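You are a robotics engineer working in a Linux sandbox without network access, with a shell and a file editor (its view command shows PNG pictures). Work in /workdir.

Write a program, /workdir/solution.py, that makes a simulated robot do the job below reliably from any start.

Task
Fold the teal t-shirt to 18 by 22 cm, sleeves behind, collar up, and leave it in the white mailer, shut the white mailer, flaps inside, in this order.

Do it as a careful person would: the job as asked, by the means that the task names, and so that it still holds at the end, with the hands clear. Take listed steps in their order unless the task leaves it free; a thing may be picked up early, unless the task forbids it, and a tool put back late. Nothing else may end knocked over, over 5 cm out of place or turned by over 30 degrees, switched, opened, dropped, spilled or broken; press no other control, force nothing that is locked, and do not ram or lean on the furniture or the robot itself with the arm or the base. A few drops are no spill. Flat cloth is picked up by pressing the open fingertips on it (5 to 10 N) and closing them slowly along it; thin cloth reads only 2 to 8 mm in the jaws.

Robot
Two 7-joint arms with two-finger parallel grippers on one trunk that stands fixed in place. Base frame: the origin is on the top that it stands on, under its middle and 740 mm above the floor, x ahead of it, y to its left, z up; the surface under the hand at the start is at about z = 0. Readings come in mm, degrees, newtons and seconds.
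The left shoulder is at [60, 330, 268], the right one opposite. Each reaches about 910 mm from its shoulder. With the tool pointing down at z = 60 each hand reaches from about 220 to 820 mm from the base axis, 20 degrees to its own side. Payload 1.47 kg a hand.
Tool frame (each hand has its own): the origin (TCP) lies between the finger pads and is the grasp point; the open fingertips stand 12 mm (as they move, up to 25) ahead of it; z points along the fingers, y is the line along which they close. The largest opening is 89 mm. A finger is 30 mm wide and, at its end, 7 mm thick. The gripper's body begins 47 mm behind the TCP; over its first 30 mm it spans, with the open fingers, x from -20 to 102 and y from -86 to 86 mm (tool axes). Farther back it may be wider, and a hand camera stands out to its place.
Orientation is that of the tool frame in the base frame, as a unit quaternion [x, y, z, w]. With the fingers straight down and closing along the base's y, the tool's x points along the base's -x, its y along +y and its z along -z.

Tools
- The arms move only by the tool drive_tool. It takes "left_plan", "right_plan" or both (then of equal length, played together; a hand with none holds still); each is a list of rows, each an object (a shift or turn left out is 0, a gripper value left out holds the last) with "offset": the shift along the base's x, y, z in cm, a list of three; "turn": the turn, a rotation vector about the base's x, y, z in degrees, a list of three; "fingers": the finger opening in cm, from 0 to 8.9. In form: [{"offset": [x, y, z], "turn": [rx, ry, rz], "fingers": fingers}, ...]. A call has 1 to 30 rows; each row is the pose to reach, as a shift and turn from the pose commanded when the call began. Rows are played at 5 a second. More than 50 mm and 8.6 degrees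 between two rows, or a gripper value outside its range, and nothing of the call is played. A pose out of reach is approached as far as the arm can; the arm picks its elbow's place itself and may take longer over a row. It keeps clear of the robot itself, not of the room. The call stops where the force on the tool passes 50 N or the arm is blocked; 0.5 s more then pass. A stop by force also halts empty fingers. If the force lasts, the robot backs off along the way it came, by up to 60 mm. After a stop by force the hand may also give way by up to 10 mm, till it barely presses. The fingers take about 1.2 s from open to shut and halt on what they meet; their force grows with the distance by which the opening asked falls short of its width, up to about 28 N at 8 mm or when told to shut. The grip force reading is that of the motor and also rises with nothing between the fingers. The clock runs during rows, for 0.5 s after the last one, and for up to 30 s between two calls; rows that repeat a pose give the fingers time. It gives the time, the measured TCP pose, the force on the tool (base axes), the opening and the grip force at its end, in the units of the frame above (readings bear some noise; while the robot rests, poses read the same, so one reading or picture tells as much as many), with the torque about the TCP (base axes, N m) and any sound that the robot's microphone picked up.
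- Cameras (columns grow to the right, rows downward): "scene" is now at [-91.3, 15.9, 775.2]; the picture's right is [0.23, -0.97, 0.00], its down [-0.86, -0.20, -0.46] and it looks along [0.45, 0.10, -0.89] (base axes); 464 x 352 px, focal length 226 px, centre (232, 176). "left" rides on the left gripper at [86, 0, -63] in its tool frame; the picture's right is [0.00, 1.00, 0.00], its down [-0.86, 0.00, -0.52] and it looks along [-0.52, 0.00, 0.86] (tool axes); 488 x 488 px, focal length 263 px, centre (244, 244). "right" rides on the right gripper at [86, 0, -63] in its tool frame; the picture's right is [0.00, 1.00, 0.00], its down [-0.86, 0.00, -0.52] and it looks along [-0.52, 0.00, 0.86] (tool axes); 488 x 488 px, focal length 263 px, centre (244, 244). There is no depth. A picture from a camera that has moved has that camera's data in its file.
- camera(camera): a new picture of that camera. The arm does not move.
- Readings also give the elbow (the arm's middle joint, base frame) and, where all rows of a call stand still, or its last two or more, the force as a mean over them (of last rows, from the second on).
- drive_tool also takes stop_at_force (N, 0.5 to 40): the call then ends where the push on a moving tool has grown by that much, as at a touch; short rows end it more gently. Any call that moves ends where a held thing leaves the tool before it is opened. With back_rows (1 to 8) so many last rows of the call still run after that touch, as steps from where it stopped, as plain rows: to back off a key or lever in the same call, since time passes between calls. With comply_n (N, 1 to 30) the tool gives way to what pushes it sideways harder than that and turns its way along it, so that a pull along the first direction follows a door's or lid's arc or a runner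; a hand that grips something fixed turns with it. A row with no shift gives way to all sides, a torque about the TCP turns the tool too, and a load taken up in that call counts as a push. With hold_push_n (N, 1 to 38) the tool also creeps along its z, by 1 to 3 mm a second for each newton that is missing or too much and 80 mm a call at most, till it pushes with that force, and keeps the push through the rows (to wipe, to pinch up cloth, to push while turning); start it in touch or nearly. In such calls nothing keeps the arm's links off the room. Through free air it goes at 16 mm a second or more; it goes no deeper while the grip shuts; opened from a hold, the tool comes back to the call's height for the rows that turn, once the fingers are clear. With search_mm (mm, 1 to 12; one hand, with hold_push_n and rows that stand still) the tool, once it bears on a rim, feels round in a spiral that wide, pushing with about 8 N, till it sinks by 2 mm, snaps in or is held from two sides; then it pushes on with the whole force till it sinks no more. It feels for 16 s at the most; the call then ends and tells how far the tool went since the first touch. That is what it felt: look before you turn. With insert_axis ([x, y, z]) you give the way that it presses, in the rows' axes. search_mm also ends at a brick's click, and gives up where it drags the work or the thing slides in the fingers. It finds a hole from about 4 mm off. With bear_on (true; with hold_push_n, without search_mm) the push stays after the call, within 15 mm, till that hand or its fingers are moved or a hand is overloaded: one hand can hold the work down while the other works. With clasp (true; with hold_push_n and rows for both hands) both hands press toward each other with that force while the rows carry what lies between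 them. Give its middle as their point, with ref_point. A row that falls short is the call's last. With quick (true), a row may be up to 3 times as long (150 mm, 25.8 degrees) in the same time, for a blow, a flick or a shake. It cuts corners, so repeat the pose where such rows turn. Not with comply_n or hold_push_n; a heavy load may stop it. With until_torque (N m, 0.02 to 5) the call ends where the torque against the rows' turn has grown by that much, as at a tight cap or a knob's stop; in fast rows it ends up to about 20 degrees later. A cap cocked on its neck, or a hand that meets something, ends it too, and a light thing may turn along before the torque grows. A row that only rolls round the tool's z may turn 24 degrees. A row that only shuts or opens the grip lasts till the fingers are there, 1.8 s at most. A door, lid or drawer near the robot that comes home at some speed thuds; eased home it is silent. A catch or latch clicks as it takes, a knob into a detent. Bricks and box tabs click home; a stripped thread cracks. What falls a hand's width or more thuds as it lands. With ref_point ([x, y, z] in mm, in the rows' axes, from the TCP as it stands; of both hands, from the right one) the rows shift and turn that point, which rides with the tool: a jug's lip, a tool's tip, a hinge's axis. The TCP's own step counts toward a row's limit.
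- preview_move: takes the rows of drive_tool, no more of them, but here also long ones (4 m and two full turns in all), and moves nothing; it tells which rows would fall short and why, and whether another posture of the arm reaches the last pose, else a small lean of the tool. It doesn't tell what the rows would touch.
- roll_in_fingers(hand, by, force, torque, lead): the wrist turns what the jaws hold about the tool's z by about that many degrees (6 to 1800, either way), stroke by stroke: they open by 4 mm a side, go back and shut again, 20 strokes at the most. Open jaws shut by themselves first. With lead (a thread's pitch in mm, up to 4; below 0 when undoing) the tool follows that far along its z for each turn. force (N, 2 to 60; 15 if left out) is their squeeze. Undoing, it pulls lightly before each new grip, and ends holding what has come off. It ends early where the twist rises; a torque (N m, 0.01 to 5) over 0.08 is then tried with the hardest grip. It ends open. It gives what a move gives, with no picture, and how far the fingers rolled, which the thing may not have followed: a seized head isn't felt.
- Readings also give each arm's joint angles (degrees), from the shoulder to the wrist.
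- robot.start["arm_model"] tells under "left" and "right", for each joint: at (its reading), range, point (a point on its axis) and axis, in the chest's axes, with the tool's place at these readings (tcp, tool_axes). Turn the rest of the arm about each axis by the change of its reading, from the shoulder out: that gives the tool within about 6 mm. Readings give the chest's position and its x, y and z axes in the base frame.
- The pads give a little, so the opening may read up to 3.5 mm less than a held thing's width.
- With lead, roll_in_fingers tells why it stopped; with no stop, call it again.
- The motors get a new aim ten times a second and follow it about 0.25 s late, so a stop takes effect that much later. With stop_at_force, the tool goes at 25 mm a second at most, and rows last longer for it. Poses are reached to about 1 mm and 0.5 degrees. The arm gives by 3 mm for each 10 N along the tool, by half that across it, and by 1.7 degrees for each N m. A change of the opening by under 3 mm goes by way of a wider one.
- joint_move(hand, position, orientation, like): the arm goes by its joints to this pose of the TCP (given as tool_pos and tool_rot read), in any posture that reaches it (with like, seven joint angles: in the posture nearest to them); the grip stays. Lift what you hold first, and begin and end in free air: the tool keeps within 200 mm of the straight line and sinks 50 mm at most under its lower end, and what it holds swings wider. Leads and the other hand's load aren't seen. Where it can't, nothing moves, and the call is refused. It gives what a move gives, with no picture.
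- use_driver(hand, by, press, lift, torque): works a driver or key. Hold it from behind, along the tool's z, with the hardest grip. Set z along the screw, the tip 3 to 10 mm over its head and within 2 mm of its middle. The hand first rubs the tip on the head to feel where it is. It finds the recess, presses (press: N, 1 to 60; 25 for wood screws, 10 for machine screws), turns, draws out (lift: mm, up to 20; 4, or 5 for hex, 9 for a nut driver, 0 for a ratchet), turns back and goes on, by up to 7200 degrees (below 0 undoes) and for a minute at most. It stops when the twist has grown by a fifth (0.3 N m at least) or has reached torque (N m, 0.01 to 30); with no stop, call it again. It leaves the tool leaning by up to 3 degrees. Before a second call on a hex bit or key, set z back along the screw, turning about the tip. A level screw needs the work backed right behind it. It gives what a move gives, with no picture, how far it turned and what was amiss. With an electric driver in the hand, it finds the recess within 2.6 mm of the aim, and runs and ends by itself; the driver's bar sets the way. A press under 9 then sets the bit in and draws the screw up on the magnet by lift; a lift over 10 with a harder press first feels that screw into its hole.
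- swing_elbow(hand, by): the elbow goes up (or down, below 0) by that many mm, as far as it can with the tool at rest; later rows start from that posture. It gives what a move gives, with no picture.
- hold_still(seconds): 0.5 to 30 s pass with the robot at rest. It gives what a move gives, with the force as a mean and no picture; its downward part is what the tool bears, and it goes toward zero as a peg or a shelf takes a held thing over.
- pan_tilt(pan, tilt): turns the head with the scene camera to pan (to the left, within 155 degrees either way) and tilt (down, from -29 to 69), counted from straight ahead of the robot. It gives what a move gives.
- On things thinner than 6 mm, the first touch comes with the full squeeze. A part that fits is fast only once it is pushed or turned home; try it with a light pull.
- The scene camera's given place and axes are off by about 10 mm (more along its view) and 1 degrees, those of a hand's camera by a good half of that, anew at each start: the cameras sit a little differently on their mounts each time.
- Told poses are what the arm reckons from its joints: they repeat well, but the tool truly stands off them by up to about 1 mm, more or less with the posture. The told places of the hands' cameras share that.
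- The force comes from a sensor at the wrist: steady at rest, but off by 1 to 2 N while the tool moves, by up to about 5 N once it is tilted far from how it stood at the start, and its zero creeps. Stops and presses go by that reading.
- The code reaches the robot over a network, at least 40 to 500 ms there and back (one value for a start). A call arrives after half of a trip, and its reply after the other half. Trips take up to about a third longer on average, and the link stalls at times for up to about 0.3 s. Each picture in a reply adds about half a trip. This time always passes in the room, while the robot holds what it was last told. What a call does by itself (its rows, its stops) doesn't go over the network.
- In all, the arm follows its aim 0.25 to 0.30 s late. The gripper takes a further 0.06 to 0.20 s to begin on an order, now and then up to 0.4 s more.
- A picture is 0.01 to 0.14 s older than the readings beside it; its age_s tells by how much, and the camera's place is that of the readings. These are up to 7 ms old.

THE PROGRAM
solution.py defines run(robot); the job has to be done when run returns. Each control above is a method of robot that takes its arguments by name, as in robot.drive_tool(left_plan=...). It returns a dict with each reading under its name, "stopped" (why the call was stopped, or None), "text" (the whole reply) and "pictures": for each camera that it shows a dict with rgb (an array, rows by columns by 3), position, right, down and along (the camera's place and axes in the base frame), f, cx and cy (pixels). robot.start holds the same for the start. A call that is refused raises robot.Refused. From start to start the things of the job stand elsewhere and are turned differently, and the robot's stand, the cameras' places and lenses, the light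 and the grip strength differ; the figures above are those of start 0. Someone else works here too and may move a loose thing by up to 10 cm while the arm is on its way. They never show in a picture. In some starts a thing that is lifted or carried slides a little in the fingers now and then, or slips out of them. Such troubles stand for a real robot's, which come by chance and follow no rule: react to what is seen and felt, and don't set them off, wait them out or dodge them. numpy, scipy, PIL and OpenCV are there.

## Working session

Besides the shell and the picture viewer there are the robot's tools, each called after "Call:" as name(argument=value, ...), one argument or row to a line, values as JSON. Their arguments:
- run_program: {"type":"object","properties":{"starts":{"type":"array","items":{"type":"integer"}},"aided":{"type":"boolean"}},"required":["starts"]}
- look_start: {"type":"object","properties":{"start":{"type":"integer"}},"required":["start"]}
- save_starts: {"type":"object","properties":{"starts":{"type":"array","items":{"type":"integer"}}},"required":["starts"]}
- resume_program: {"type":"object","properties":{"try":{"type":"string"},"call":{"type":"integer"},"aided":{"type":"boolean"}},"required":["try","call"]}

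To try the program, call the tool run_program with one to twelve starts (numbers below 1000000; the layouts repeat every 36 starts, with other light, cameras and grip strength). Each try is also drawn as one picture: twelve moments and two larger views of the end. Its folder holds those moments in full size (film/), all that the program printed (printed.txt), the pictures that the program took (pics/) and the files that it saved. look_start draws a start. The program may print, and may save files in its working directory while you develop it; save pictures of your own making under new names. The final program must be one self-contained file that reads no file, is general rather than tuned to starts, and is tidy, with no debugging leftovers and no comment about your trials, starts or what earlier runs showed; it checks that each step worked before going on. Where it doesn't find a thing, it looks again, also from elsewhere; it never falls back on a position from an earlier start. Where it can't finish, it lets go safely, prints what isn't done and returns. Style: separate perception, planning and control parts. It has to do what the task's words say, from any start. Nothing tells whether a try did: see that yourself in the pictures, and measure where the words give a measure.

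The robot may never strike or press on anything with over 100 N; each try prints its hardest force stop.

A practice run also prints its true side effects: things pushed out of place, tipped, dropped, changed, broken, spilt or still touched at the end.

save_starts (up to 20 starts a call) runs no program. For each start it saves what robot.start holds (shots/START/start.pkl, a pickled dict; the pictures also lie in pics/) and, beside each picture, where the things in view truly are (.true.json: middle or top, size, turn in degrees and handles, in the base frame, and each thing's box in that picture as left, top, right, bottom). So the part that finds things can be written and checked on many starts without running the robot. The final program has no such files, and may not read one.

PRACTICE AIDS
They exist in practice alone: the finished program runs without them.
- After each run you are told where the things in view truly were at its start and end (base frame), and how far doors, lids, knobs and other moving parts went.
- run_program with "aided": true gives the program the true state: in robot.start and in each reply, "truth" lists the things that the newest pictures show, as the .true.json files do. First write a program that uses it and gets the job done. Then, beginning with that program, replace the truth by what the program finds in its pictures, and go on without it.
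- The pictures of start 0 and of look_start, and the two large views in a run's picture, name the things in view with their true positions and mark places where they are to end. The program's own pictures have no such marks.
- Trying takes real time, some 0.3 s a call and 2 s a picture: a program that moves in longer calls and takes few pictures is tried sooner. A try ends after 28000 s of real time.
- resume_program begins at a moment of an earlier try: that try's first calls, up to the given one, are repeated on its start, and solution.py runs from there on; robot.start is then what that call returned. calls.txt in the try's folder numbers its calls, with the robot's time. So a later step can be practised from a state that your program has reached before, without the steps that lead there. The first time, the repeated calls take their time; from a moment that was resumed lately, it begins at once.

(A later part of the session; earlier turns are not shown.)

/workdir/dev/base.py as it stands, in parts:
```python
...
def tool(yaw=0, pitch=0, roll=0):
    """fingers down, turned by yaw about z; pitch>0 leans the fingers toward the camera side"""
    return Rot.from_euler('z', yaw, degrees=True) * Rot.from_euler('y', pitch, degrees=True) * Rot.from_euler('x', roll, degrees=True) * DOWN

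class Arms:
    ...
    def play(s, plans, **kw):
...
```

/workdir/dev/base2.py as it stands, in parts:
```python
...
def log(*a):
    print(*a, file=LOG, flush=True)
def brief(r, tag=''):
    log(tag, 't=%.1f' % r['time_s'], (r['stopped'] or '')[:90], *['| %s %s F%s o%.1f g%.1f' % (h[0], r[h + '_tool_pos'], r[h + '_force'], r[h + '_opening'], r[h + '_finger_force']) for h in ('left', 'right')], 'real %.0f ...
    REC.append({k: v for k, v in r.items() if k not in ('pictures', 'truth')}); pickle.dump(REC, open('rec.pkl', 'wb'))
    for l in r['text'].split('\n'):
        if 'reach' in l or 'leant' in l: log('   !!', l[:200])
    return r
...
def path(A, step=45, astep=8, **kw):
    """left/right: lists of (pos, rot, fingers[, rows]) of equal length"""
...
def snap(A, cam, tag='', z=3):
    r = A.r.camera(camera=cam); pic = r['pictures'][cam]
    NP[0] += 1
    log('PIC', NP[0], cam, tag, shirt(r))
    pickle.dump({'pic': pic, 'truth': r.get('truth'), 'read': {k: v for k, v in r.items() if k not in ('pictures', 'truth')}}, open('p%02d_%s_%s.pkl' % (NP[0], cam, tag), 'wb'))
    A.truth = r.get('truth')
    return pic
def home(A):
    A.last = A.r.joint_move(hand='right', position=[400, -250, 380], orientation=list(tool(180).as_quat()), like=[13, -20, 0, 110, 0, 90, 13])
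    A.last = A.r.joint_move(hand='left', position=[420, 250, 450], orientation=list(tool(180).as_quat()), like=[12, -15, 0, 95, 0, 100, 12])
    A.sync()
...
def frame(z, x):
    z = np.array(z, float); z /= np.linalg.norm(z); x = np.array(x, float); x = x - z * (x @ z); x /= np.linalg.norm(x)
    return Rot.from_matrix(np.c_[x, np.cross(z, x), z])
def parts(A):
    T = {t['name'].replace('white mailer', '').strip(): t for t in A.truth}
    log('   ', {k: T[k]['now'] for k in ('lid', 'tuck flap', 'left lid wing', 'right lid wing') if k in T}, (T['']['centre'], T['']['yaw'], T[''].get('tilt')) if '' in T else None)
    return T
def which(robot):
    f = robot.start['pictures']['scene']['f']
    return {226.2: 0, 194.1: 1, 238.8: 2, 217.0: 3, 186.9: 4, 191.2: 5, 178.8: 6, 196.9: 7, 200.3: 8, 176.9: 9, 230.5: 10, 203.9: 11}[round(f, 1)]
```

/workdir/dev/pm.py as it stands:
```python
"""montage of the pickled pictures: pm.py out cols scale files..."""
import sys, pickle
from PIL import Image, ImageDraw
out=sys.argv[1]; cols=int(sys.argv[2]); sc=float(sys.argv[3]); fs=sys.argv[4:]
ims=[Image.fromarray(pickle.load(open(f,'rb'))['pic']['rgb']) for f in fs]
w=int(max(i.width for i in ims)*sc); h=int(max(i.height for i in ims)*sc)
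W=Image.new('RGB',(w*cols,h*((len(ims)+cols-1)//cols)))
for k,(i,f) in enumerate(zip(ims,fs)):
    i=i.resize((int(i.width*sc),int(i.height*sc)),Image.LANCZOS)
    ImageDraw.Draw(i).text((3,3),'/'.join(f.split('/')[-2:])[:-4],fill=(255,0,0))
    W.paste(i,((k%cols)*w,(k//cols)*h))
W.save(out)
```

View /workdir/pics/m.png

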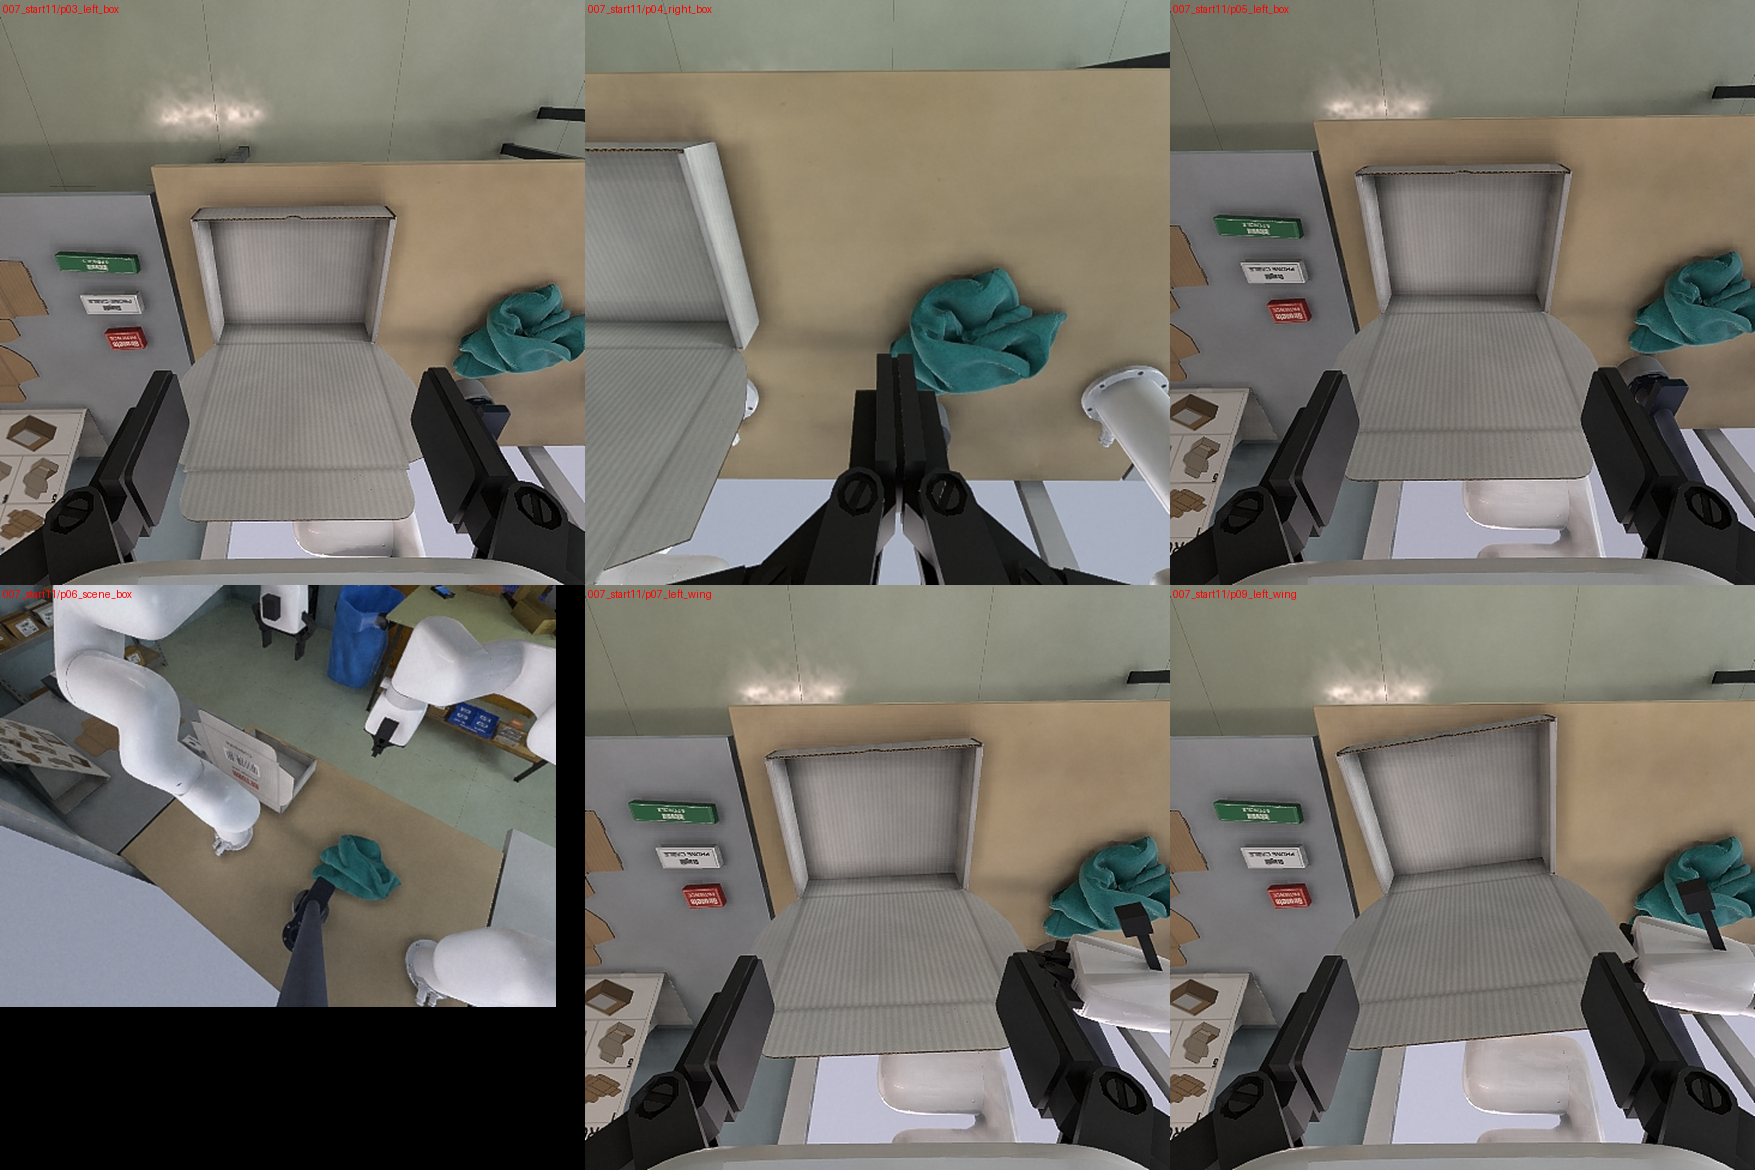

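```bash
cd /workdir; cat > dev/mbase.py <<'EOF'
class Box:
    def __init__(s, c, yaw):
        a = np.radians(yaw - 90); s.c = np.array([c[0], c[1], 0.]); s.X = np.array([np.cos(a), np.sin(a), 0]); s.Y = np.array([-np.sin(a), np.cos(a), 0]); s.Z = np.array([0, 0, 1.])
        s.h = s.c - 114 * s.X + 60 * s.Z
    def ax(s, phi):
        a = np.radians(phi); return np.sin(a) * s.X + np.cos(a) * s.Z, np.cos(a) * s.X - np.sin(a) * s.Z
    def p(s, phi, S, Y, N):
        u, n = s.ax(phi); return s.h + S * u + Y * s.Y + N * n
    def v(s, phi, S, Y, N):
        u, n = s.ax(phi); return S * u + Y * s.Y + N * n
    def w(s, X, Y, Z): return s.c + X * s.X + Y * s.Y + Z * s.Z
def tq(r): log('      T', r['left_ft_torque'], r['right_ft_torque'], 'elb', r['left_elbow'], r['right_elbow'], [l for l in r['text'].split('\n') if 'sound' in l or 'heard' in l])
def side(B, h, phi, tilt=None):
    if h == 'right':
        t = np.radians(12 if tilt is None else tilt); return frame(B.v(phi, -np.sin(t), np.cos(t), 0), B.v(phi, 1, 0, 0))
    t = np.radians(30 if tilt is None else tilt); return frame(B.v(phi, -np.sin(t), -np.cos(t), 0), B.v(phi, -1, 0, 0))
def fold_rows(crease, out, n, R, o=46, rad=34):
    """crease point, direction of the flat flap, lid normal -> poses of the sweep by the front finger"""
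    def at(a, b): return crease + a * out + (b - o / 2 - 3.5) * n - R.apply([0, 0, 23])
    P = [at(rad + 45, -22), at(rad, -22), at(rad, -9)]
    for th in (20, 40, 60, 80, 100, 120):
        t = np.radians(th); P.append(at(rad * np.cos(t), rad * np.sin(t) - 5 * np.cos(t)))
    P.append(at(-32, 30)); P.append(at(-42, 30))
    return P
EOF
cat > dev/e6.py <<'EOF'
def run(robot):
    k = which(robot)
    A = Arms(robot); home(A); B = Box((320, 380), 90)
    robot.pan_tilt(pan=38, tilt=55)
    def look(*cams):
        for c in cams or ('scene',): snap(A, c, 'm'); parts(A)
    PH = 22
    def lgrip(phi): return B.p(phi, 228, 124, 0), side(B, 'left', phi)
    p, R = lgrip(0)
    Rr = side(B, 'right', PH)
    P = fold_rows(B.p(PH, 135, -132, 0), -B.Y, B.ax(PH)[1], Rr)
    tq(brief(path(A, left=[([380, 560, 450], tool(-110), 40), (p - R.apply([0, 0, 90]), R)], right=[([380, -50, 300], tool(-120), 46), (P[0] - 40 * B.X - 30 * B.Y, Rr)]), 'near'))
    tq(brief(path(A, step=30, left=[(p, R), (None, None, 0)]), 'grip'))
    tq(brief(A.play({'left': [lgrip(t) + (None,) for t in np.linspace(5, PH, 4)]}), 'lid')); look()
    def fold(h, P, R, n, cams, fin):
        tq(brief(path(A, **{h: [(P[0], R, 46)] + [(p, R) for p in P[1:6]]}), 'fold60')); look(*cams)
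        tq(brief(path(A, **{h: [(p, R) for p in P[6:9]]}), 'fold120')); look(*cams)
        tq(brief(path(A, **{h: [(p, R) for p in P[9:]]}), 'fold140')); look(*cams)
        for o in fin:
            tq(brief(path(A, **{h: [(P[-1] + n * (-3.5 + max(o, 6) / 2 - 1.5), R, o, 3)]}), 'pinch%d' % o)); look(*cams)
    n = B.ax(PH)[1]
    fin = {6: (20, 10, 0), 8: (20, 10, 0), 10: (20,), 11: (30,)}[k]
    fold('right', P, Rr, n, ('scene',), fin)
    def free(h, R, d):
        tq(brief(path(A, step=20, **{h: [(A.pos[h] + 15 * n, None, 50, 4), (A.pos[h] + 15 * n + 80 * d,)]}), 'free'))
    free('right', Rr, -B.Y); look('right')
    if k == 8:
        robot.hold_still(seconds=10); look('right')
    # right takes the near top corner, left lets go
    q = B.p(PH, 135, -132, 0)
    tq(brief(path(A, step=20, right=[(p, Rr, 46) for p in P[7:]] + [(P[-1] - 2 * n, Rr, 0, 4)]), 'again')); look()
    tq(brief(path(A, step=30, left=[(None, None, 46, 3), (A.pos['left'] - A.rot['left'].apply([0, 0, 80]),)]), 'left off'))
    Rt = frame(B.v(PH, -1, 0, 0), B.v(PH, 0, 1, 0))
    Pt = fold_rows(B.p(PH, 224, 0, 0), B.ax(PH)[0], n, Rt)
    tq(brief(path(A, left=[(Pt[0] + 100 * B.Y + [0, 0, 20], Rt), (Pt[0], Rt)]), 'to tuck'))
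    fold('left', Pt, Rt, n, ('right',), fin)
    free('left', Rt, B.ax(PH)[0]); look('right')
    Rl = side(B, 'left', PH)
    Pl = fold_rows(B.p(PH, 140, 132, 0), B.Y, n, Rl)
    tq(brief(path(A, left=[(B.p(PH, 300, 230, -30), Rl), (Pl[0], Rl)]), 'to wing'))
    fold('left', Pl, Rl, n, ('right',), fin)
    free('left', Rl, B.Y); look('left')
    free('right', Rr, -B.Y); look('right', 'scene')
EOF
cat dev/base.py dev/base2.py dev/mbase.py dev/e6.py > solution.py
```

```text
(no output)
```

Call:
run_program(
  starts=[6,8,10,11],
  aided=true,
)

```text
start 6: the program ran to its end; ended at 93 s after 57 calls; force stops 0; side effects: return box lid is still touched; return box left dust is still touched; picture: runs/009_start6/film.png
truly, at the start (base frame, mm): white mailer inside top [316.0, 380.0, 3.0], turned 90.0 degrees; teal t-shirt middle [178.0, -54.0, 26.0], its own corners (two of the hem, then the upper outer ends) [[160.0, -46.0, 1.0], [194.0, -105.0, 1.0], [216.0, -141.0, 5.0], [112.0, 19.0, 1.0]], the middle of its top edge [178.0, -169.0, 1.0], 24% lying open; white mailer middle [320.0, 380.0, 2.0], turned 90.0 degrees; white mailer tuck flap middle [206.0, 380.0, 310.0], turned to 0.0 degrees (shut 90.0, open 0.0); white mailer lid middle [206.0, 380.0, 172.0], turned to -0.0 degrees (shut 90.0, open 0.0); white mailer right wall top middle [320.0, 520.0, 60.0], turned to 89.6 degrees (shut 90.0, open 0.0); white mailer front wall middle [434.0, 380.0, 30.0], turned to 90.0 degrees (shut 90.0, open 0.0); white mailer right inner wall middle [320.0, 516.0, 31.0], turned to 89.7 degrees (shut 90.0, open 0.0); white mailer right outer wall middle [320.0, 523.0, 31.0], turned to 89.5 degrees (shut 90.0, open 0.0); white mailer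 left lid wing middle [206.0, 226.0, 180.0], turned to -0.0 degrees (shut 90.0, open 0.0); white mailer left wall top middle [320.0, 240.0, 60.0], turned to 89.6 degrees (shut 90.0, open 0.0); white mailer back wall middle [206.0, 380.0, 31.0], turned to 90.0 degrees (shut 90.0, open 0.0); white mailer left inner wall middle [320.0, 244.0, 31.0], turned to 89.7 degrees (shut 90.0, open 0.0); white mailer left outer wall middle [320.0, 236.0, 31.0], turned to 89.5 degrees (shut 90.0, open 0.0); pencil tin middle [345.0, 710.0, 8.0], turned 86.0 degrees; cable box middle [265.0, 710.0, 9.0], turned 90.0 degrees
truly, at the end (base frame, mm): white mailer inside top [322.0, 303.0, 3.0], turned 92.0 degrees; teal t-shirt middle [178.0, -54.0, 26.0], its own corners (two of the hem, then the upper outer ends) [[160.0, -46.0, 1.0], [194.0, -105.0, 1.0], [216.0, -141.0, 5.0], [112.0, 19.0, 1.0]], the middle of its top edge [178.0, -169.0, 1.0], 24% lying open; white mailer middle [326.0, 303.0, 2.0], turned 92.0 degrees; white mailer left lid wing middle [269.0, 178.0, 170.0], turned to 113.1 degrees (shut 90.0, open 0.0); white mailer lid middle [244.0, 300.0, 168.0], turned to 14.6 degrees (shut 90.0, open 0.0); white mailer right lid wing middle [261.0, 443.0, 170.0], turned to 62.4 degrees (shut 90.0, open 0.0); white mailer left wall top middle [331.0, 163.0, 60.0], turned to 89.6 degrees (shut 90.0, open 0.0); white mailer tuck flap middle [299.0, 302.0, 285.0], turned to 53.2 degrees (shut 90.0, open 0.0); white mailer left inner wall middle [331.0, 166.0, 31.0], turned to 89.7 degrees (shut 90.0, open 0.0); white mailer left outer wall middle [331.0, 159.0, 31.0], turned to 89.5 degrees (shut 90.0, open 0.0); white mailer right wall top middle [322.0, 443.0, 60.0],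 turned to 89.6 degrees (shut 90.0, open 0.0); white mailer left front ear middle [392.0, 165.0, 29.0], turned to 89.8 degrees (shut 90.0, open 0.0); white mailer back wall middle [213.0, 299.0, 31.0], turned to 91.1 degrees (shut 90.0, open 0.0); white mailer right outer wall middle [322.0, 446.0, 31.0], turned to 89.5 degrees (shut 90.0, open 0.0); white mailer right inner wall middle [322.0, 439.0, 31.0], turned to 89.7 degrees (shut 90.0, open 0.0); cable box middle [265.0, 710.0, 9.0], turned 90.0 degrees
truly, parts that move: white mailer tuck flap turns from 90 (shut) to 0 (open) degrees: 0 at the start, 0 to 97.8 on the way, 53.2 at the end; white mailer lid turns from 90 (shut) to 0 (open) degrees: -0 at the start, -0 to 23 on the way, 14.6 at the end; white mailer right wall top turns from 90 (shut) to 0 (open) degrees: 89.6 at the start, 89.6 to 89.6 on the way, 89.6 at the end; white mailer front wall turns from 90 (shut) to 0 (open) degrees: 90 at the start, 89.7 to 90 on the way, 89.7 at the end; white mailer right inner wall turns from 90 (shut) to 0 (open) degrees: 89.7 at the start, 89.7 to 89.7 on the way, 89.7 at the end; white mailer right outer wall turns from 90 (shut) to 0 (open) degrees: 89.5 at the start, 89.5 to 89.5 on the way, 89.5 at the end; white mailer left lid wing turns from 90 (shut) to 0 (open) degrees: -0 at the start, -0 to 172 on the way, 113.1 at the end; white mailer left wall top turns from 90 (shut) to 0 (open) degrees: 89.6 at the start, 89.6 to 89.6 on the way, 89.6 at the end

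start 8: the program ran to its end; ended at 104 s after 59 calls; force stops 0; side effects: return box lid is still touched; return box left dust is still touched; picture: runs/009_start8/film.png
truly, at the start (base frame, mm): white mailer inside top [316.0, 380.0, 3.0], turned 90.0 degrees; teal t-shirt middle [178.0, -54.0, 26.0], its own corners (two of the hem, then the upper outer ends) [[160.0, -46.0, 1.0], [194.0, -105.0, 1.0], [216.0, -141.0, 5.0], [112.0, 19.0, 1.0]], the middle of its top edge [178.0, -169.0, 1.0], 24% lying open; white mailer middle [320.0, 380.0, 2.0], turned 90.0 degrees; white mailer tuck flap middle [206.0, 380.0, 310.0], turned to 0.0 degrees (shut 90.0, open 0.0); white mailer right wall top middle [320.0, 520.0, 60.0], turned to 89.6 degrees (shut 90.0, open 0.0); white mailer lid middle [206.0, 380.0, 172.0], turned to -0.0 degrees (shut 90.0, open 0.0); white mailer front wall middle [434.0, 380.0, 30.0], turned to 90.0 degrees (shut 90.0, open 0.0); white mailer right inner wall middle [320.0, 516.0, 31.0], turned to 89.7 degrees (shut 90.0, open 0.0); white mailer right outer wall middle [320.0, 524.0, 31.0], turned to 89.5 degrees (shut 90.0, open 0.0); white mailer left wall top middle [320.0, 240.0, 60.0], turned to 89.6 degrees (shut 90.0, open 0.0); white mailer left front ear middle [381.0, 240.0, 29.0], turned to 89.8 degrees (shut 90.0, open 0.0); white mailer left lid wing middle [206.0, 226.0, 180.0], turned to -0.0 degrees (shut 90.0, open 0.0); white mailer left outer wall middle [320.0, 236.0, 31.0], turned to 89.5 degrees (shut 90.0, open 0.0); white mailer left inner wall middle [320.0, 244.0, 31.0], turned to 89.7 degrees (shut 90.0, open 0.0); white mailer back wall middle [206.0, 380.0, 31.0], turned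 to 90.0 degrees (shut 90.0, open 0.0); pencil tin middle [345.0, 710.0, 8.0], turned 86.0 degrees
truly, at the end (base frame, mm): white mailer inside top [323.0, 303.0, 3.0], turned 91.0 degrees; teal t-shirt middle [178.0, -54.0, 26.0], its own corners (two of the hem, then the upper outer ends) [[160.0, -46.0, 1.0], [194.0, -105.0, 1.0], [216.0, -141.0, 5.0], [112.0, 19.0, 1.0]], the middle of its top edge [178.0, -169.0, 1.0], 24% lying open; white mailer middle [327.0, 304.0, 2.0], turned 91.0 degrees; white mailer left lid wing middle [267.0, 179.0, 171.0], turned to 113.6 degrees (shut 90.0, open 0.0); white mailer lid middle [243.0, 302.0, 168.0], turned to 13.9 degrees (shut 90.0, open 0.0); white mailer right lid wing middle [260.0, 444.0, 171.0], turned to 62.4 degrees (shut 90.0, open 0.0); white mailer left wall top middle [330.0, 163.0, 60.0], turned to 89.6 degrees (shut 90.0, open 0.0); white mailer tuck flap middle [296.0, 303.0, 286.0], turned to 52.3 degrees (shut 90.0, open 0.0); white mailer left inner wall middle [330.0, 167.0, 31.0], turned to 89.7 degrees (shut 90.0, open 0.0); white mailer left outer wall middle [330.0, 160.0, 31.0], turned to 89.5 degrees (shut 90.0, open 0.0); white mailer right wall top middle [323.0, 444.0, 60.0], turned to 89.6 degrees (shut 90.0, open 0.0); white mailer left front ear middle [391.0, 165.0, 29.0], turned to 89.8 degrees (shut 90.0, open 0.0); white mailer back wall middle [213.0, 301.0, 31.0], turned to 91.1 degrees (shut 90.0, open 0.0); white mailer right outer wall middle [323.0, 447.0, 31.0], turned to 89.5 degrees (shut 90.0, open 0.0); white mailer right inner wall middle [323.0, 440.0, 31.0], turned to 89.7 degrees (shut 90.0, open 0.0); white mailer right front ear middle [385.0, 445.0, 29.0], turned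 to 89.8 degrees (shut 90.0, open 0.0)
truly, parts that move: white mailer tuck flap turns from 90 (shut) to 0 (open) degrees: 0 at the start, 0 to 97.3 on the way, 52.3 at the end; white mailer right wall top turns from 90 (shut) to 0 (open) degrees: 89.6 at the start, 89.6 to 89.6 on the way, 89.6 at the end; white mailer lid turns from 90 (shut) to 0 (open) degrees: -0 at the start, -0 to 23.2 on the way, 13.9 at the end; white mailer front wall turns from 90 (shut) to 0 (open) degrees: 90 at the start, 89.7 to 90 on the way, 89.7 at the end; white mailer right inner wall turns from 90 (shut) to 0 (open) degrees: 89.7 at the start, 89.7 to 89.7 on the way, 89.7 at the end; white mailer right outer wall turns from 90 (shut) to 0 (open) degrees: 89.5 at the start, 89.5 to 89.5 on the way, 89.5 at the end; white mailer left wall top turns from 90 (shut) to 0 (open) degrees: 89.6 at the start, 89.6 to 89.6 on the way, 89.6 at the end; white mailer left front ear turns from 90 (shut) to 0 (open) degrees: 89.8 at the start, 89.8 to 89.8 on the way, 89.8 at the end

start 10: the program ran to its end; ended at 80 s after 45 calls; force stops 0; side effects: none; picture: runs/009_start10/film.png
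truly, at the start (base frame, mm): white mailer inside top [316.0, 380.0, 3.0], turned 90.0 degrees; teal t-shirt middle [178.0, -54.0, 26.0], its own corners (two of the hem, then the upper outer ends) [[160.0, -46.0, 1.0], [194.0, -105.0, 1.0], [216.0, -141.0, 5.0], [112.0, 19.0, 1.0]], the middle of its top edge [178.0, -169.0, 1.0], 24% lying open; white mailer middle [320.0, 380.0, 2.0], turned 90.0 degrees; white mailer tuck flap middle [206.0, 380.0, 310.0], turned to 0.0 degrees (shut 90.0, open 0.0); white mailer right wall top middle [320.0, 520.0, 60.0], turned to 89.6 degrees (shut 90.0, open 0.0); white mailer lid middle [206.0, 380.0, 172.0], turned to -0.0 degrees (shut 90.0, open 0.0); white mailer left lid wing middle [206.0, 226.0, 180.0], turned to -0.0 degrees (shut 90.0, open 0.0); white mailer right inner wall middle [320.0, 516.0, 31.0], turned to 89.7 degrees (shut 90.0, open 0.0); white mailer right outer wall middle [320.0, 524.0, 31.0], turned to 89.5 degrees (shut 90.0, open 0.0); white mailer left wall top middle [320.0, 240.0, 60.0], turned to 89.6 degrees (shut 90.0, open 0.0); white mailer front wall middle [434.0, 380.0, 30.0], turned to 90.0 degrees (shut 90.0, open 0.0); white mailer left outer wall middle [320.0, 236.0, 31.0], turned to 89.5 degrees (shut 90.0, open 0.0); white mailer left inner wall middle [320.0, 244.0, 31.0], turned to 89.7 degrees (shut 90.0, open 0.0); white mailer back wall middle [206.0, 380.0, 31.0], turned to 90.0 degrees (shut 90.0, open 0.0); pencil tin middle [345.0, 710.0, 8.0], turned 86.0 degrees; cable box middle [265.0, 710.0, 9.0], turned 90.0 degrees
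truly, at the end (base frame, mm): white mailer inside top [371.0, 369.0, 3.0], turned 72.0 degrees; teal t-shirt middle [178.0, -54.0, 26.0], its own corners (two of the hem, then the upper outer ends) [[160.0, -46.0, 1.0], [194.0, -105.0, 1.0], [216.0, -141.0, 5.0], [112.0, 19.0, 1.0]], the middle of its top edge [178.0, -169.0, 1.0], 24% lying open; white mailer middle [375.0, 368.0, 2.0], turned 72.0 degrees; white mailer right lid wing middle [339.0, 541.0, 177.0], turned to 1.3 degrees (shut 90.0, open 0.0); white mailer left lid wing middle [261.0, 251.0, 174.0], turned to 51.5 degrees (shut 90.0, open 0.0); white mailer left wall top middle [331.0, 234.0, 60.0], turned to 89.5 degrees (shut 90.0, open 0.0); white mailer left outer wall middle [330.0, 231.0, 31.0], turned to 89.5 degrees (shut 90.0, open 0.0); white mailer lid middle [289.0, 396.0, 170.0], turned to 10.7 degrees (shut 90.0, open 0.0); white mailer right wall top middle [419.0, 501.0, 60.0], turned to 89.5 degrees (shut 90.0, open 0.0); white mailer right outer wall middle [420.0, 504.0, 31.0], turned to 89.5 degrees (shut 90.0, open 0.0); white mailer tuck flap middle [326.0, 383.0, 300.0], turned to 26.1 degrees (shut 90.0, open 0.0); white mailer right inner wall middle [417.0, 497.0, 31.0], turned to 89.8 degrees (shut 90.0, open 0.0); cable box middle [265.0, 710.0, 9.0], turned 90.0 degrees; white mailer back wall middle [267.0, 403.0, 31.0], turned to 91.1 degrees (shut 90.0, open 0.0); pencil tin middle [345.0, 710.0, 8.0], turned 86.0 degrees; card pack middle [180.0, 710.0, 9.0], turned 93.0 degrees
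truly, parts that move: white mailer tuck flap turns from 90 (shut) to 0 (open) degrees: 0 at the start, 0 to 49.7 on the way, 26.1 at the end; white mailer right wall top turns from 90 (shut) to 0 (open) degrees: 89.6 at the start, 89.5 to 89.6 on the way, 89.5 at the end; white mailer lid turns from 90 (shut) to 0 (open) degrees: -0 at the start, -0 to 21.7 on the way, 10.7 at the end; white mailer left lid wing turns from 90 (shut) to 0 (open) degrees: -0 at the start, -0 to 98.9 on the way, 51.5 at the end; white mailer right inner wall turns from 90 (shut) to 0 (open) degrees: 89.7 at the start, 89.7 to 89.8 on the way, 89.8 at the end; white mailer right outer wall turns from 90 (shut) to 0 (open) degrees: 89.5 at the start, 89.5 to 89.5 on the way, 89.5 at the end; white mailer left wall top turns from 90 (shut) to 0 (open) degrees: 89.6 at the start, 89.5 to 89.6 on the way, 89.5 at the end; white mailer front wall turns from 90 (shut) to 0 (open) degrees: 90 at the start, 89.7 to 90 on the way, 89.7 at the end

start 11: the program ran to its end; ended at 63 s after 45 calls; force stops 1, the hardest at 58 N; side effects: return box right dust is still touched; picture: runs/009_start11/film.png
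truly, at the start (base frame, mm): white mailer inside top [316.0, 380.0, 3.0], turned 90.0 degrees; teal t-shirt middle [178.0, -54.0, 26.0], its own corners (two of the hem, then the upper outer ends) [[160.0, -46.0, 1.0], [194.0, -105.0, 1.0], [216.0, -141.0, 5.0], [112.0, 19.0, 1.0]], the middle of its top edge [178.0, -169.0, 1.0], 24% lying open; white mailer middle [320.0, 380.0, 2.0], turned 90.0 degrees; white mailer tuck flap middle [206.0, 380.0, 310.0], turned to 0.0 degrees (shut 90.0, open 0.0); white mailer lid middle [206.0, 380.0, 172.0], turned to -0.0 degrees (shut 90.0, open 0.0); white mailer right lid wing middle [206.0, 534.0, 180.0], turned to -0.0 degrees (shut 90.0, open 0.0); white mailer right wall top middle [320.0, 520.0, 60.0], turned to 89.6 degrees (shut 90.0, open 0.0); white mailer left lid wing middle [206.0, 226.0, 180.0], turned to -0.0 degrees (shut 90.0, open 0.0); white mailer right inner wall middle [320.0, 516.0, 31.0], turned to 89.7 degrees (shut 90.0, open 0.0); white mailer right outer wall middle [320.0, 523.0, 31.0], turned to 89.5 degrees (shut 90.0, open 0.0); white mailer front wall middle [434.0, 380.0, 30.0], turned to 90.0 degrees (shut 90.0, open 0.0); white mailer left wall top middle [320.0, 240.0, 60.0], turned to 89.6 degrees (shut 90.0, open 0.0); white mailer back wall middle [206.0, 380.0, 31.0], turned to 90.0 degrees (shut 90.0, open 0.0); white mailer left outer wall middle [320.0, 236.0, 31.0], turned to 89.5 degrees (shut 90.0, open 0.0); white mailer left inner wall middle [320.0, 244.0, 31.0], turned to 89.7 degrees (shut 90.0, open 0.0); white mailer left back ear middle [259.0, 240.0, 29.0], turned to 89.8 degrees (shut 90.0, open 0.0)
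truly, at the end (base frame, mm): white mailer inside top [360.0, 374.0, 3.0], turned 76.0 degrees; teal t-shirt middle [178.0, -54.0, 26.0], its own corners (two of the hem, then the upper outer ends) [[160.0, -46.0, 1.0], [194.0, -105.0, 1.0], [216.0, -141.0, 5.0], [112.0, 19.0, 1.0]], the middle of its top edge [178.0, -169.0, 1.0], 24% lying open; white mailer middle [364.0, 373.0, 2.0], turned 76.0 degrees; white mailer right lid wing middle [323.0, 542.0, 176.0], turned to 1.8 degrees (shut 90.0, open 0.0); white mailer left lid wing middle [253.0, 243.0, 174.0], turned to 17.8 degrees (shut 90.0, open 0.0); white mailer left wall top middle [329.0, 237.0, 60.0], turned to 89.6 degrees (shut 90.0, open 0.0); white mailer left outer wall middle [329.0, 234.0, 31.0], turned to 89.5 degrees (shut 90.0, open 0.0); white mailer lid middle [283.0, 394.0, 168.0], turned to 14.0 degrees (shut 90.0, open 0.0); white mailer left inner wall middle [330.0, 241.0, 31.0], turned to 89.7 degrees (shut 90.0, open 0.0); white mailer right wall top middle [398.0, 509.0, 60.0], turned to 89.6 degrees (shut 90.0, open 0.0); white mailer right outer wall middle [399.0, 512.0, 31.0], turned to 89.5 degrees (shut 90.0, open 0.0); white mailer right inner wall middle [397.0, 505.0, 31.0], turned to 89.7 degrees (shut 90.0, open 0.0); white mailer tuck flap middle [325.0, 383.0, 298.0], turned to 18.0 degrees (shut 90.0, open 0.0); cable box middle [265.0, 710.0, 9.0], turned 90.0 degrees; white mailer back wall middle [254.0, 401.0, 31.0], turned to 91.1 degrees (shut 90.0, open 0.0); pencil tin middle [345.0, 710.0, 8.0], turned 86.0 degrees
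truly, parts that move: white mailer tuck flap turns from 90 (shut) to 0 (open) degrees: 0 at the start, 0 to 47.6 on the way, 18 at the end; white mailer lid turns from 90 (shut) to 0 (open) degrees: -0 at the start, -0.1 to 23.2 on the way, 14 at the end; white mailer right lid wing turns from 90 (shut) to 0 (open) degrees: -0 at the start, -0.4 to 14.1 on the way, 1.8 at the end; white mailer right wall top turns from 90 (shut) to 0 (open) degrees: 89.6 at the start, 89.6 to 89.6 on the way, 89.6 at the end; white mailer left lid wing turns from 90 (shut) to 0 (open) degrees: -0 at the start, -0 to 91.7 on the way, 17.8 at the end; white mailer right inner wall turns from 90 (shut) to 0 (open) degrees: 89.7 at the start, 89.7 to 89.7 on the way, 89.7 at the end; white mailer right outer wall turns from 90 (shut) to 0 (open) degrees: 89.5 at the start, 89.5 to 89.5 on the way, 89.5 at the end; white mailer front wall turns from 90 (shut) to 0 (open) degrees: 90 at the start, 89.9 to 90 on the way, 89.9 at the end
```

```bash
cd /workdir; cat > dev/lg.sh <<'EOF'
#!/bin/bash
# compact log
grep -v '^PIC' $1/log.txt | sed -e 's/ real [0-9]*//' -e "s/'//g" -e 's/ lid wing//g' -e 's/ flap//' -e 's/ elb .*\] \[\]//' -e 's/\.[0-9]\([],]\)/\1/g' -e 's/, /,/g' | cut -c1-${2:-200}
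EOF
chmod +x dev/lg.sh; grep -v '^PIC' runs/009_start6/log.txt | sed -e 's/ real [0-9]*//' -e "s/'//g" -e 's/ lid wing//g' -e 's/ elb .*//' -e 's/, /,/g'| cut -c1-170
```

```text
near t=13.6  | l [205.3,582.2,333.1] F[-1.5,-0.7,0.2] o39.6 g0.0 | r [173.7,117.2,207.5] F[-0.1,0.3,0.3] o45.5 g0.0
      T [0.1,-0.07,0.22] [-0.04,-0.02,-0.02]
grip t=16.4  | l [205.6,504.1,287.6] F[-1.4,-0.6,0.2] o3.3 g25.0 | r [173.8,117.0,207.6] F[0.0,0.2,0.2] o45.5 g0.0
      T [0.05,-0.15,0.19] [-0.02,-0.01,-0.01]
lid t=17.9  | l [291.9,504.8,271.8] F[-2.1,0.3,3.7] o3.3 g25.3 | r [173.8,116.9,207.7] F[0.0,0.2,0.1] o45.5 g0.0
      T [0.05,-0.17,0.27] [-0.01,-0.01,-0.01]
    {lid: 20.4,tuck flap: 0.5,left: -0.0} ([321.0,381.0,2.0],90.0,0)
fold60 t=20.6  | l [291.5,506.7,271.7] F[-0.3,3.9,2.2] o3.3 g25.3 | r [258.6,207.1,188.2] F[-2.4,-4.1,0.8] o46.9 g0.1
      T [-0.1,-0.1,0.67] [-0.02,-0.02,-0.06]
    {lid: 20.6,tuck flap: 0.5,left: 28.8} ([323.0,383.0,2.0],92.0,0)
fold120 t=22.8  | l [291.6,507.5,271.9] F[-0.6,6.0,3.8] o3.3 g24.9 | r [265.7,239.2,185.6] F[-0.2,-6.5,0.4] o49.2 g1.6
      T [-0.08,-0.16,0.56] [0.01,-0.02,-0.16]
    {lid: 20.2,tuck flap: 0.5,left: 54.5} ([325.0,384.0,2.0],91.0,0)
fold140 t=24.3  | l [291.4,507.9,272.2] F[-2.2,6.9,4.5] o3.3 g25.1 | r [264.4,263.0,183.2] F[0.9,-6.5,-3.4] o50.8 g2.3
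      T [0.04,-0.23,0.09] [0.06,0.08,-0.11]
    {lid: 20.0,tuck flap: 0.5,left: 83.2} ([322.0,384.0,2.0],90.0,0)
pinch20 t=25.9  | l [292.1,508.0,272.1] F[0.7,7.2,3.2] o3.3 g25.2 | r [265.4,264.7,184.0] F[-3.6,-8.2,0.1] o30.7 g14.3
      T [-0.08,-0.21,0.4] [0.12,-0.05,0.22]
    {lid: 20.2,tuck flap: 0.5,left: 98.8} ([324.0,384.0,2.0],91.0,0)
pinch10 t=27.6  | l [291.5,507.3,272.3] F[-1.4,5.6,3.9] o3.3 g24.9 | r [263.6,264.0,184.6] F[-0.2,-5.2,-3.1] o30.7 g14.2
      T [0.02,-0.21,0.23] [0.04,-0.04,0.07]
    {lid: 20.1,tuck flap: 0.5,left: 99.0} ([323.0,383.0,2.0],90.0,0)
pinch0 t=34.1  | l [291.4,507.5,272.3] F[-2.2,6.2,3.9] o3.3 g24.9 | r [262.3,264.3,184.7] F[0.2,-6.3,-3.0] o30.4 g14.3
      T [0.07,-0.27,0.18] [0.1,0.04,0.03]
    {lid: 20.1,tuck flap: 0.5,left: 99.4} ([322.0,383.0,2.0],90.0,0)
free t=37.4  | l [291.6,505.2,272.0] F[-1.1,1.1,4.1] o3.3 g24.9 | r [273.9,187.1,182.8] F[0.1,0.4,0.1] o56.4 g1.4
      T [0.08,-0.17,0.45] [-0.02,-0.01,0.01]
    {lid: 20.2,tuck flap: 0.5,left: 57.7,right: 0.1} ([323.0,381.0,2.0],91.0,0)
again t=41.6  | l [291.1,503.4,271.3] F[-2.9,-3.3,2.8] o3.3 g24.9 | r [260.8,267.9,188.9] F[1.5,2.6,0.5] o9.6 g28.4
      T [0.15,-0.17,0.22] [-0.01,0.11,-0.02]
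    {lid: 20.8,tuck flap: 0.4,left: 172.0,right: 0.1} ([319.0,379.0,2.0],90.0,0)
left off t=44.6  | l [305.8,574.1,308.4] F[-1.8,-0.3,0.5] o45.9 g0.1 | r [260.2,267.4,189.1] F[-0.3,-0.3,0.8] o9.6 g27.7
      T [0.09,-0.1,0.27] [-0.1,-0.17,-0.04]
to tuck t=47.6  | l [282.4,380.5,380.6] F[-0.6,-1.0,-0.1] o45.9 g0.1 | r [260.2,267.4,189.1] F[0.0,0.2,1.5] o9.6 g27.7
      T [0.11,-0.07,-0.03] [-0.13,-0.07,0.06]
fold60 t=49.8  | l [306.2,380.1,308.3] F[-1.9,-1.3,7.4] o47.2 g0.1 | r [263.2,266.0,186.1] F[3.2,0.8,0.1] o9.9 g28.2
      T [0.01,-0.23,-0.02] [0.02,0.6,-0.33]
    {lid: 22.9,tuck flap: 24.2,left: 172.0,right: 0.1} ([318.0,377.0,2.0],89.0,0)
fold120 t=52.0  | l [299.8,381.1,274.9] F[1.7,1.5,7.6] o49.5 g1.7 | r [258.6,266.8,187.3] F[-1.4,-1.9,0.2] o9.6 g28.0
      T [0.15,-0.27,0.04] [-0.17,0.36,-0.03]
    {lid: 21.9,tuck flap: 55.0,left: 172.0,right: 0.1} ([314.0,378.0,2.0],90.0,0)
fold140 t=53.5  | l [289.3,381.6,252.4] F[5.4,2.4,6.1] o51.5 g2.8 | r [256.4,267.4,188.3] F[-4.9,-3.4,-0.1] o9.6 g27.9
      T [0.04,-0.18,0.13] [-0.12,-0.02,0.15]
    {lid: 20.6,tuck flap: 80.3,left: 172.0} ([313.0,380.0,2.0],91.0,0)
pinch20 t=55.1  | l [292.3,382.0,250.4] F[0.4,2.4,9.9] o46.5 g15.4 | r [257.1,267.3,188.2] F[-2.9,-1.1,0.0] o9.6 g27.7
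      T [0.15,0.3,0.07] [-0.14,0.24,0.17]
    {lid: 21.0,tuck flap: 82.5,left: 172.0} ([313.0,380.0,2.0],91.0,0)
pinch10 t=56.8  | l [288.9,382.1,251.8] F[5.8,5.0,6.1] o45.9 g15.8 | r [255.4,267.6,189.2] F[-6.2,-5.3,0.4] o9.6 g27.7
      T [0.14,0.12,0.08] [-0.09,-0.19,0.16]
    {lid: 20.0,tuck flap: 83.2,left: 172.0} ([313.0,380.0,2.0],91.0,0)
pinch0 t=63.8  | l [286.3,381.8,253.0] F[1.1,2.7,9.4] o31.7 g15.2 | r [258.8,267.3,188.1] F[-2.7,-2.1,0.0] o9.6 g28.2
      T [0.24,0.13,-0.01] [-0.04,0.25,0.05]
    {lid: 21.2,tuck flap: 97.8,left: 172.0} ([314.0,380.0,2.0],91.0,0)
free t=67.4  | l [327.9,380.1,317.8] F[-0.6,-0.4,-0.3] o65.3 g0.0 | r [259.5,268.0,189.1] F[-0.5,0.6,1.3] o9.6 g28.0
      T [0.07,-0.06,-0.01] [0.03,-0.13,0.0]
    {lid: 20.1,tuck flap: 53.5,left: 172.0,right: 0.1} ([318.0,380.0,2.0],91.0,0)
to wing t=70.8  | l [216.5,611.1,218.2] F[-2.0,-0.4,0.6] o49.5 g0.0 | r [259.8,267.6,189.1] F[-0.1,-0.4,2.3] o9.6 g28.0
      T [0.13,-0.13,0.3] [0.07,-0.12,-0.01]
fold60 t=72.8  | l [261.6,551.8,200.4] F[-5.3,4.6,1.8] o46.5 g0.1 | r [263.9,265.0,188.3] F[2.4,-3.9,1.8] o9.6 g28.1
      T [0.14,-0.14,0.41] [0.3,0.09,-0.88]
    {lid: 20.8,tuck flap: 53.4,left: 172.0,right: 21.3} ([327.0,373.0,2.0],87.0,0)
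fold120 t=75.0  | l [267.7,518.4,197.4] F[-1.4,7.2,-2.3] o49.5 g1.8 | r [261.5,264.1,189.7] F[-0.3,-9.0,5.2] o9.6 g27.7
      T [0.11,-0.02,0.4] [0.25,-0.14,-0.24]
    {lid: 19.9,tuck flap: 53.4,left: 172.0,right: 64.1} ([324.0,377.0,3.0],89.0,1)
fold140 t=76.5  | l [265.4,493.6,198.7] F[-1.4,7.6,-3.3] o51.2 g1.7 | r [261.3,264.1,191.0] F[-0.4,-9.1,6.0] o9.6 g27.7
      T [-0.12,-0.06,0.39] [0.41,-0.11,-0.11]
    {lid: 19.8,tuck flap: 53.4,left: 172.0,right: 93.4} ([323.0,383.0,7.0],89.0,2)
pinch20 t=78.1  | l [269.7,494.4,197.7] F[-3.1,8.3,0.5] o35.3 g14.1 | r [262.2,264.9,190.6] F[1.1,-7.6,5.9] o9.6 g27.4
      T [-0.17,0.02,0.01] [0.23,0.05,-0.14]
    {lid: 20.3,tuck flap: 53.4,left: 172.0,right: 103.4} ([323.0,383.0,7.0],89.0,2)
pinch10 t=79.8  | l [266.6,493.9,198.5] F[-2.1,8.4,-0.1] o33.7 g14.4 | r [261.5,264.7,191.0] F[0.4,-8.8,6.4] o9.6 g27.5
      T [-0.16,-0.08,0.24] [0.29,-0.08,0.05]
    {lid: 20.0,tuck flap: 53.4,left: 172.0,right: 106.1} ([322.0,384.0,8.0],90.0,2)
pinch0 t=86.3  | l [264.5,493.9,199.8] F[-1.8,8.1,-1.4] o33.3 g14.5 | r [261.1,264.5,191.2] F[-0.4,-9.9,6.9] o9.6 g27.6
      T [-0.09,-0.08,0.29] [0.33,-0.09,0.05]
    {lid: 19.9,tuck flap: 53.4,left: 172.0,right: 107.6} ([321.0,385.0,8.0],90.0,3)
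free t=89.6  | l [278.4,570.5,194.3] F[-2.2,-0.6,0.4] o56.8 g1.3 | r [259.7,268.1,190.5] F[0.8,0.2,3.7] o9.6 g28.3
      T [0.1,-0.13,0.31] [-0.24,-0.12,-0.09]
    {lid: 19.7,tuck flap: 53.4,left: 172.0,right: 62.5} ([322.0,381.0,4.0],89.0,1)
free t=92.3  | l [278.4,570.5,194.2] F[-2.3,-0.6,0.7] o50.5 g0.1 | r [274.0,187.2,183.2] F[0.1,0.3,0.0] o50.5 g1.8
      T [0.14,-0.15,0.32] [0.02,-0.08,0.06]
    {lid: 14.7,tuck flap: 53.3,left: 113.0,right: 62.4} ([326.0,303.0,2.0],92.0,0)
    {lid: 14.6,tuck flap: 53.3,left: 113.1,right: 62.4} ([326.0,303.0,2.0],92.0,0)
```

View /workdir/runs/009_start6/film.png

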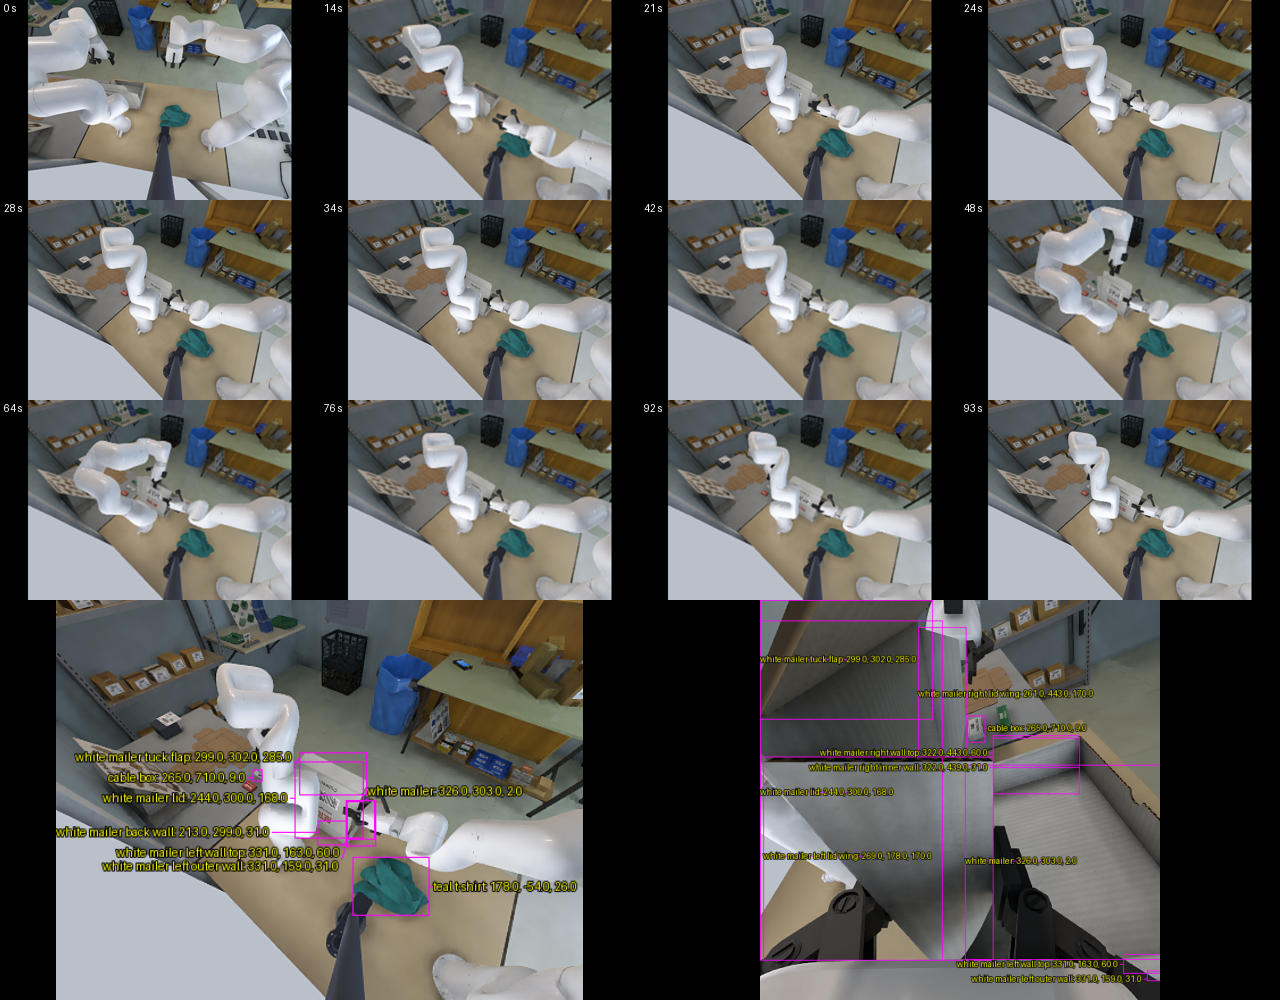

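```bash
cd /workdir; ls runs/009_start6/*.pkl | xargs -n1 basename | tr '\n' ' '; python3 dev/pm.py pics/m.png 3 1.1 runs/009_start6/p08*.pkl runs/009_start6/p1[0-2]*.pkl runs/009_start6/p1[67]*.pkl
```

```text
p01_scene_m.pkl p02_scene_m.pkl p03_scene_m.pkl p04_scene_m.pkl p05_scene_m.pkl p06_scene_m.pkl p07_scene_m.pkl p08_right_m.pkl p09_scene_m.pkl p10_right_m.pkl p11_right_m.pkl p12_right_m.pkl p13_right_m.pkl p14_right_m.pkl p15_right_m.pkl p16_right_m.pkl p17_right_m.pkl p18_right_m.pkl p19_right_m.pkl p20_right_m.pkl p21_right_m.pkl p22_right_m.pkl p23_left_m.pkl p24_right_m.pkl p25_scene_m.pkl rec.pkl 
```

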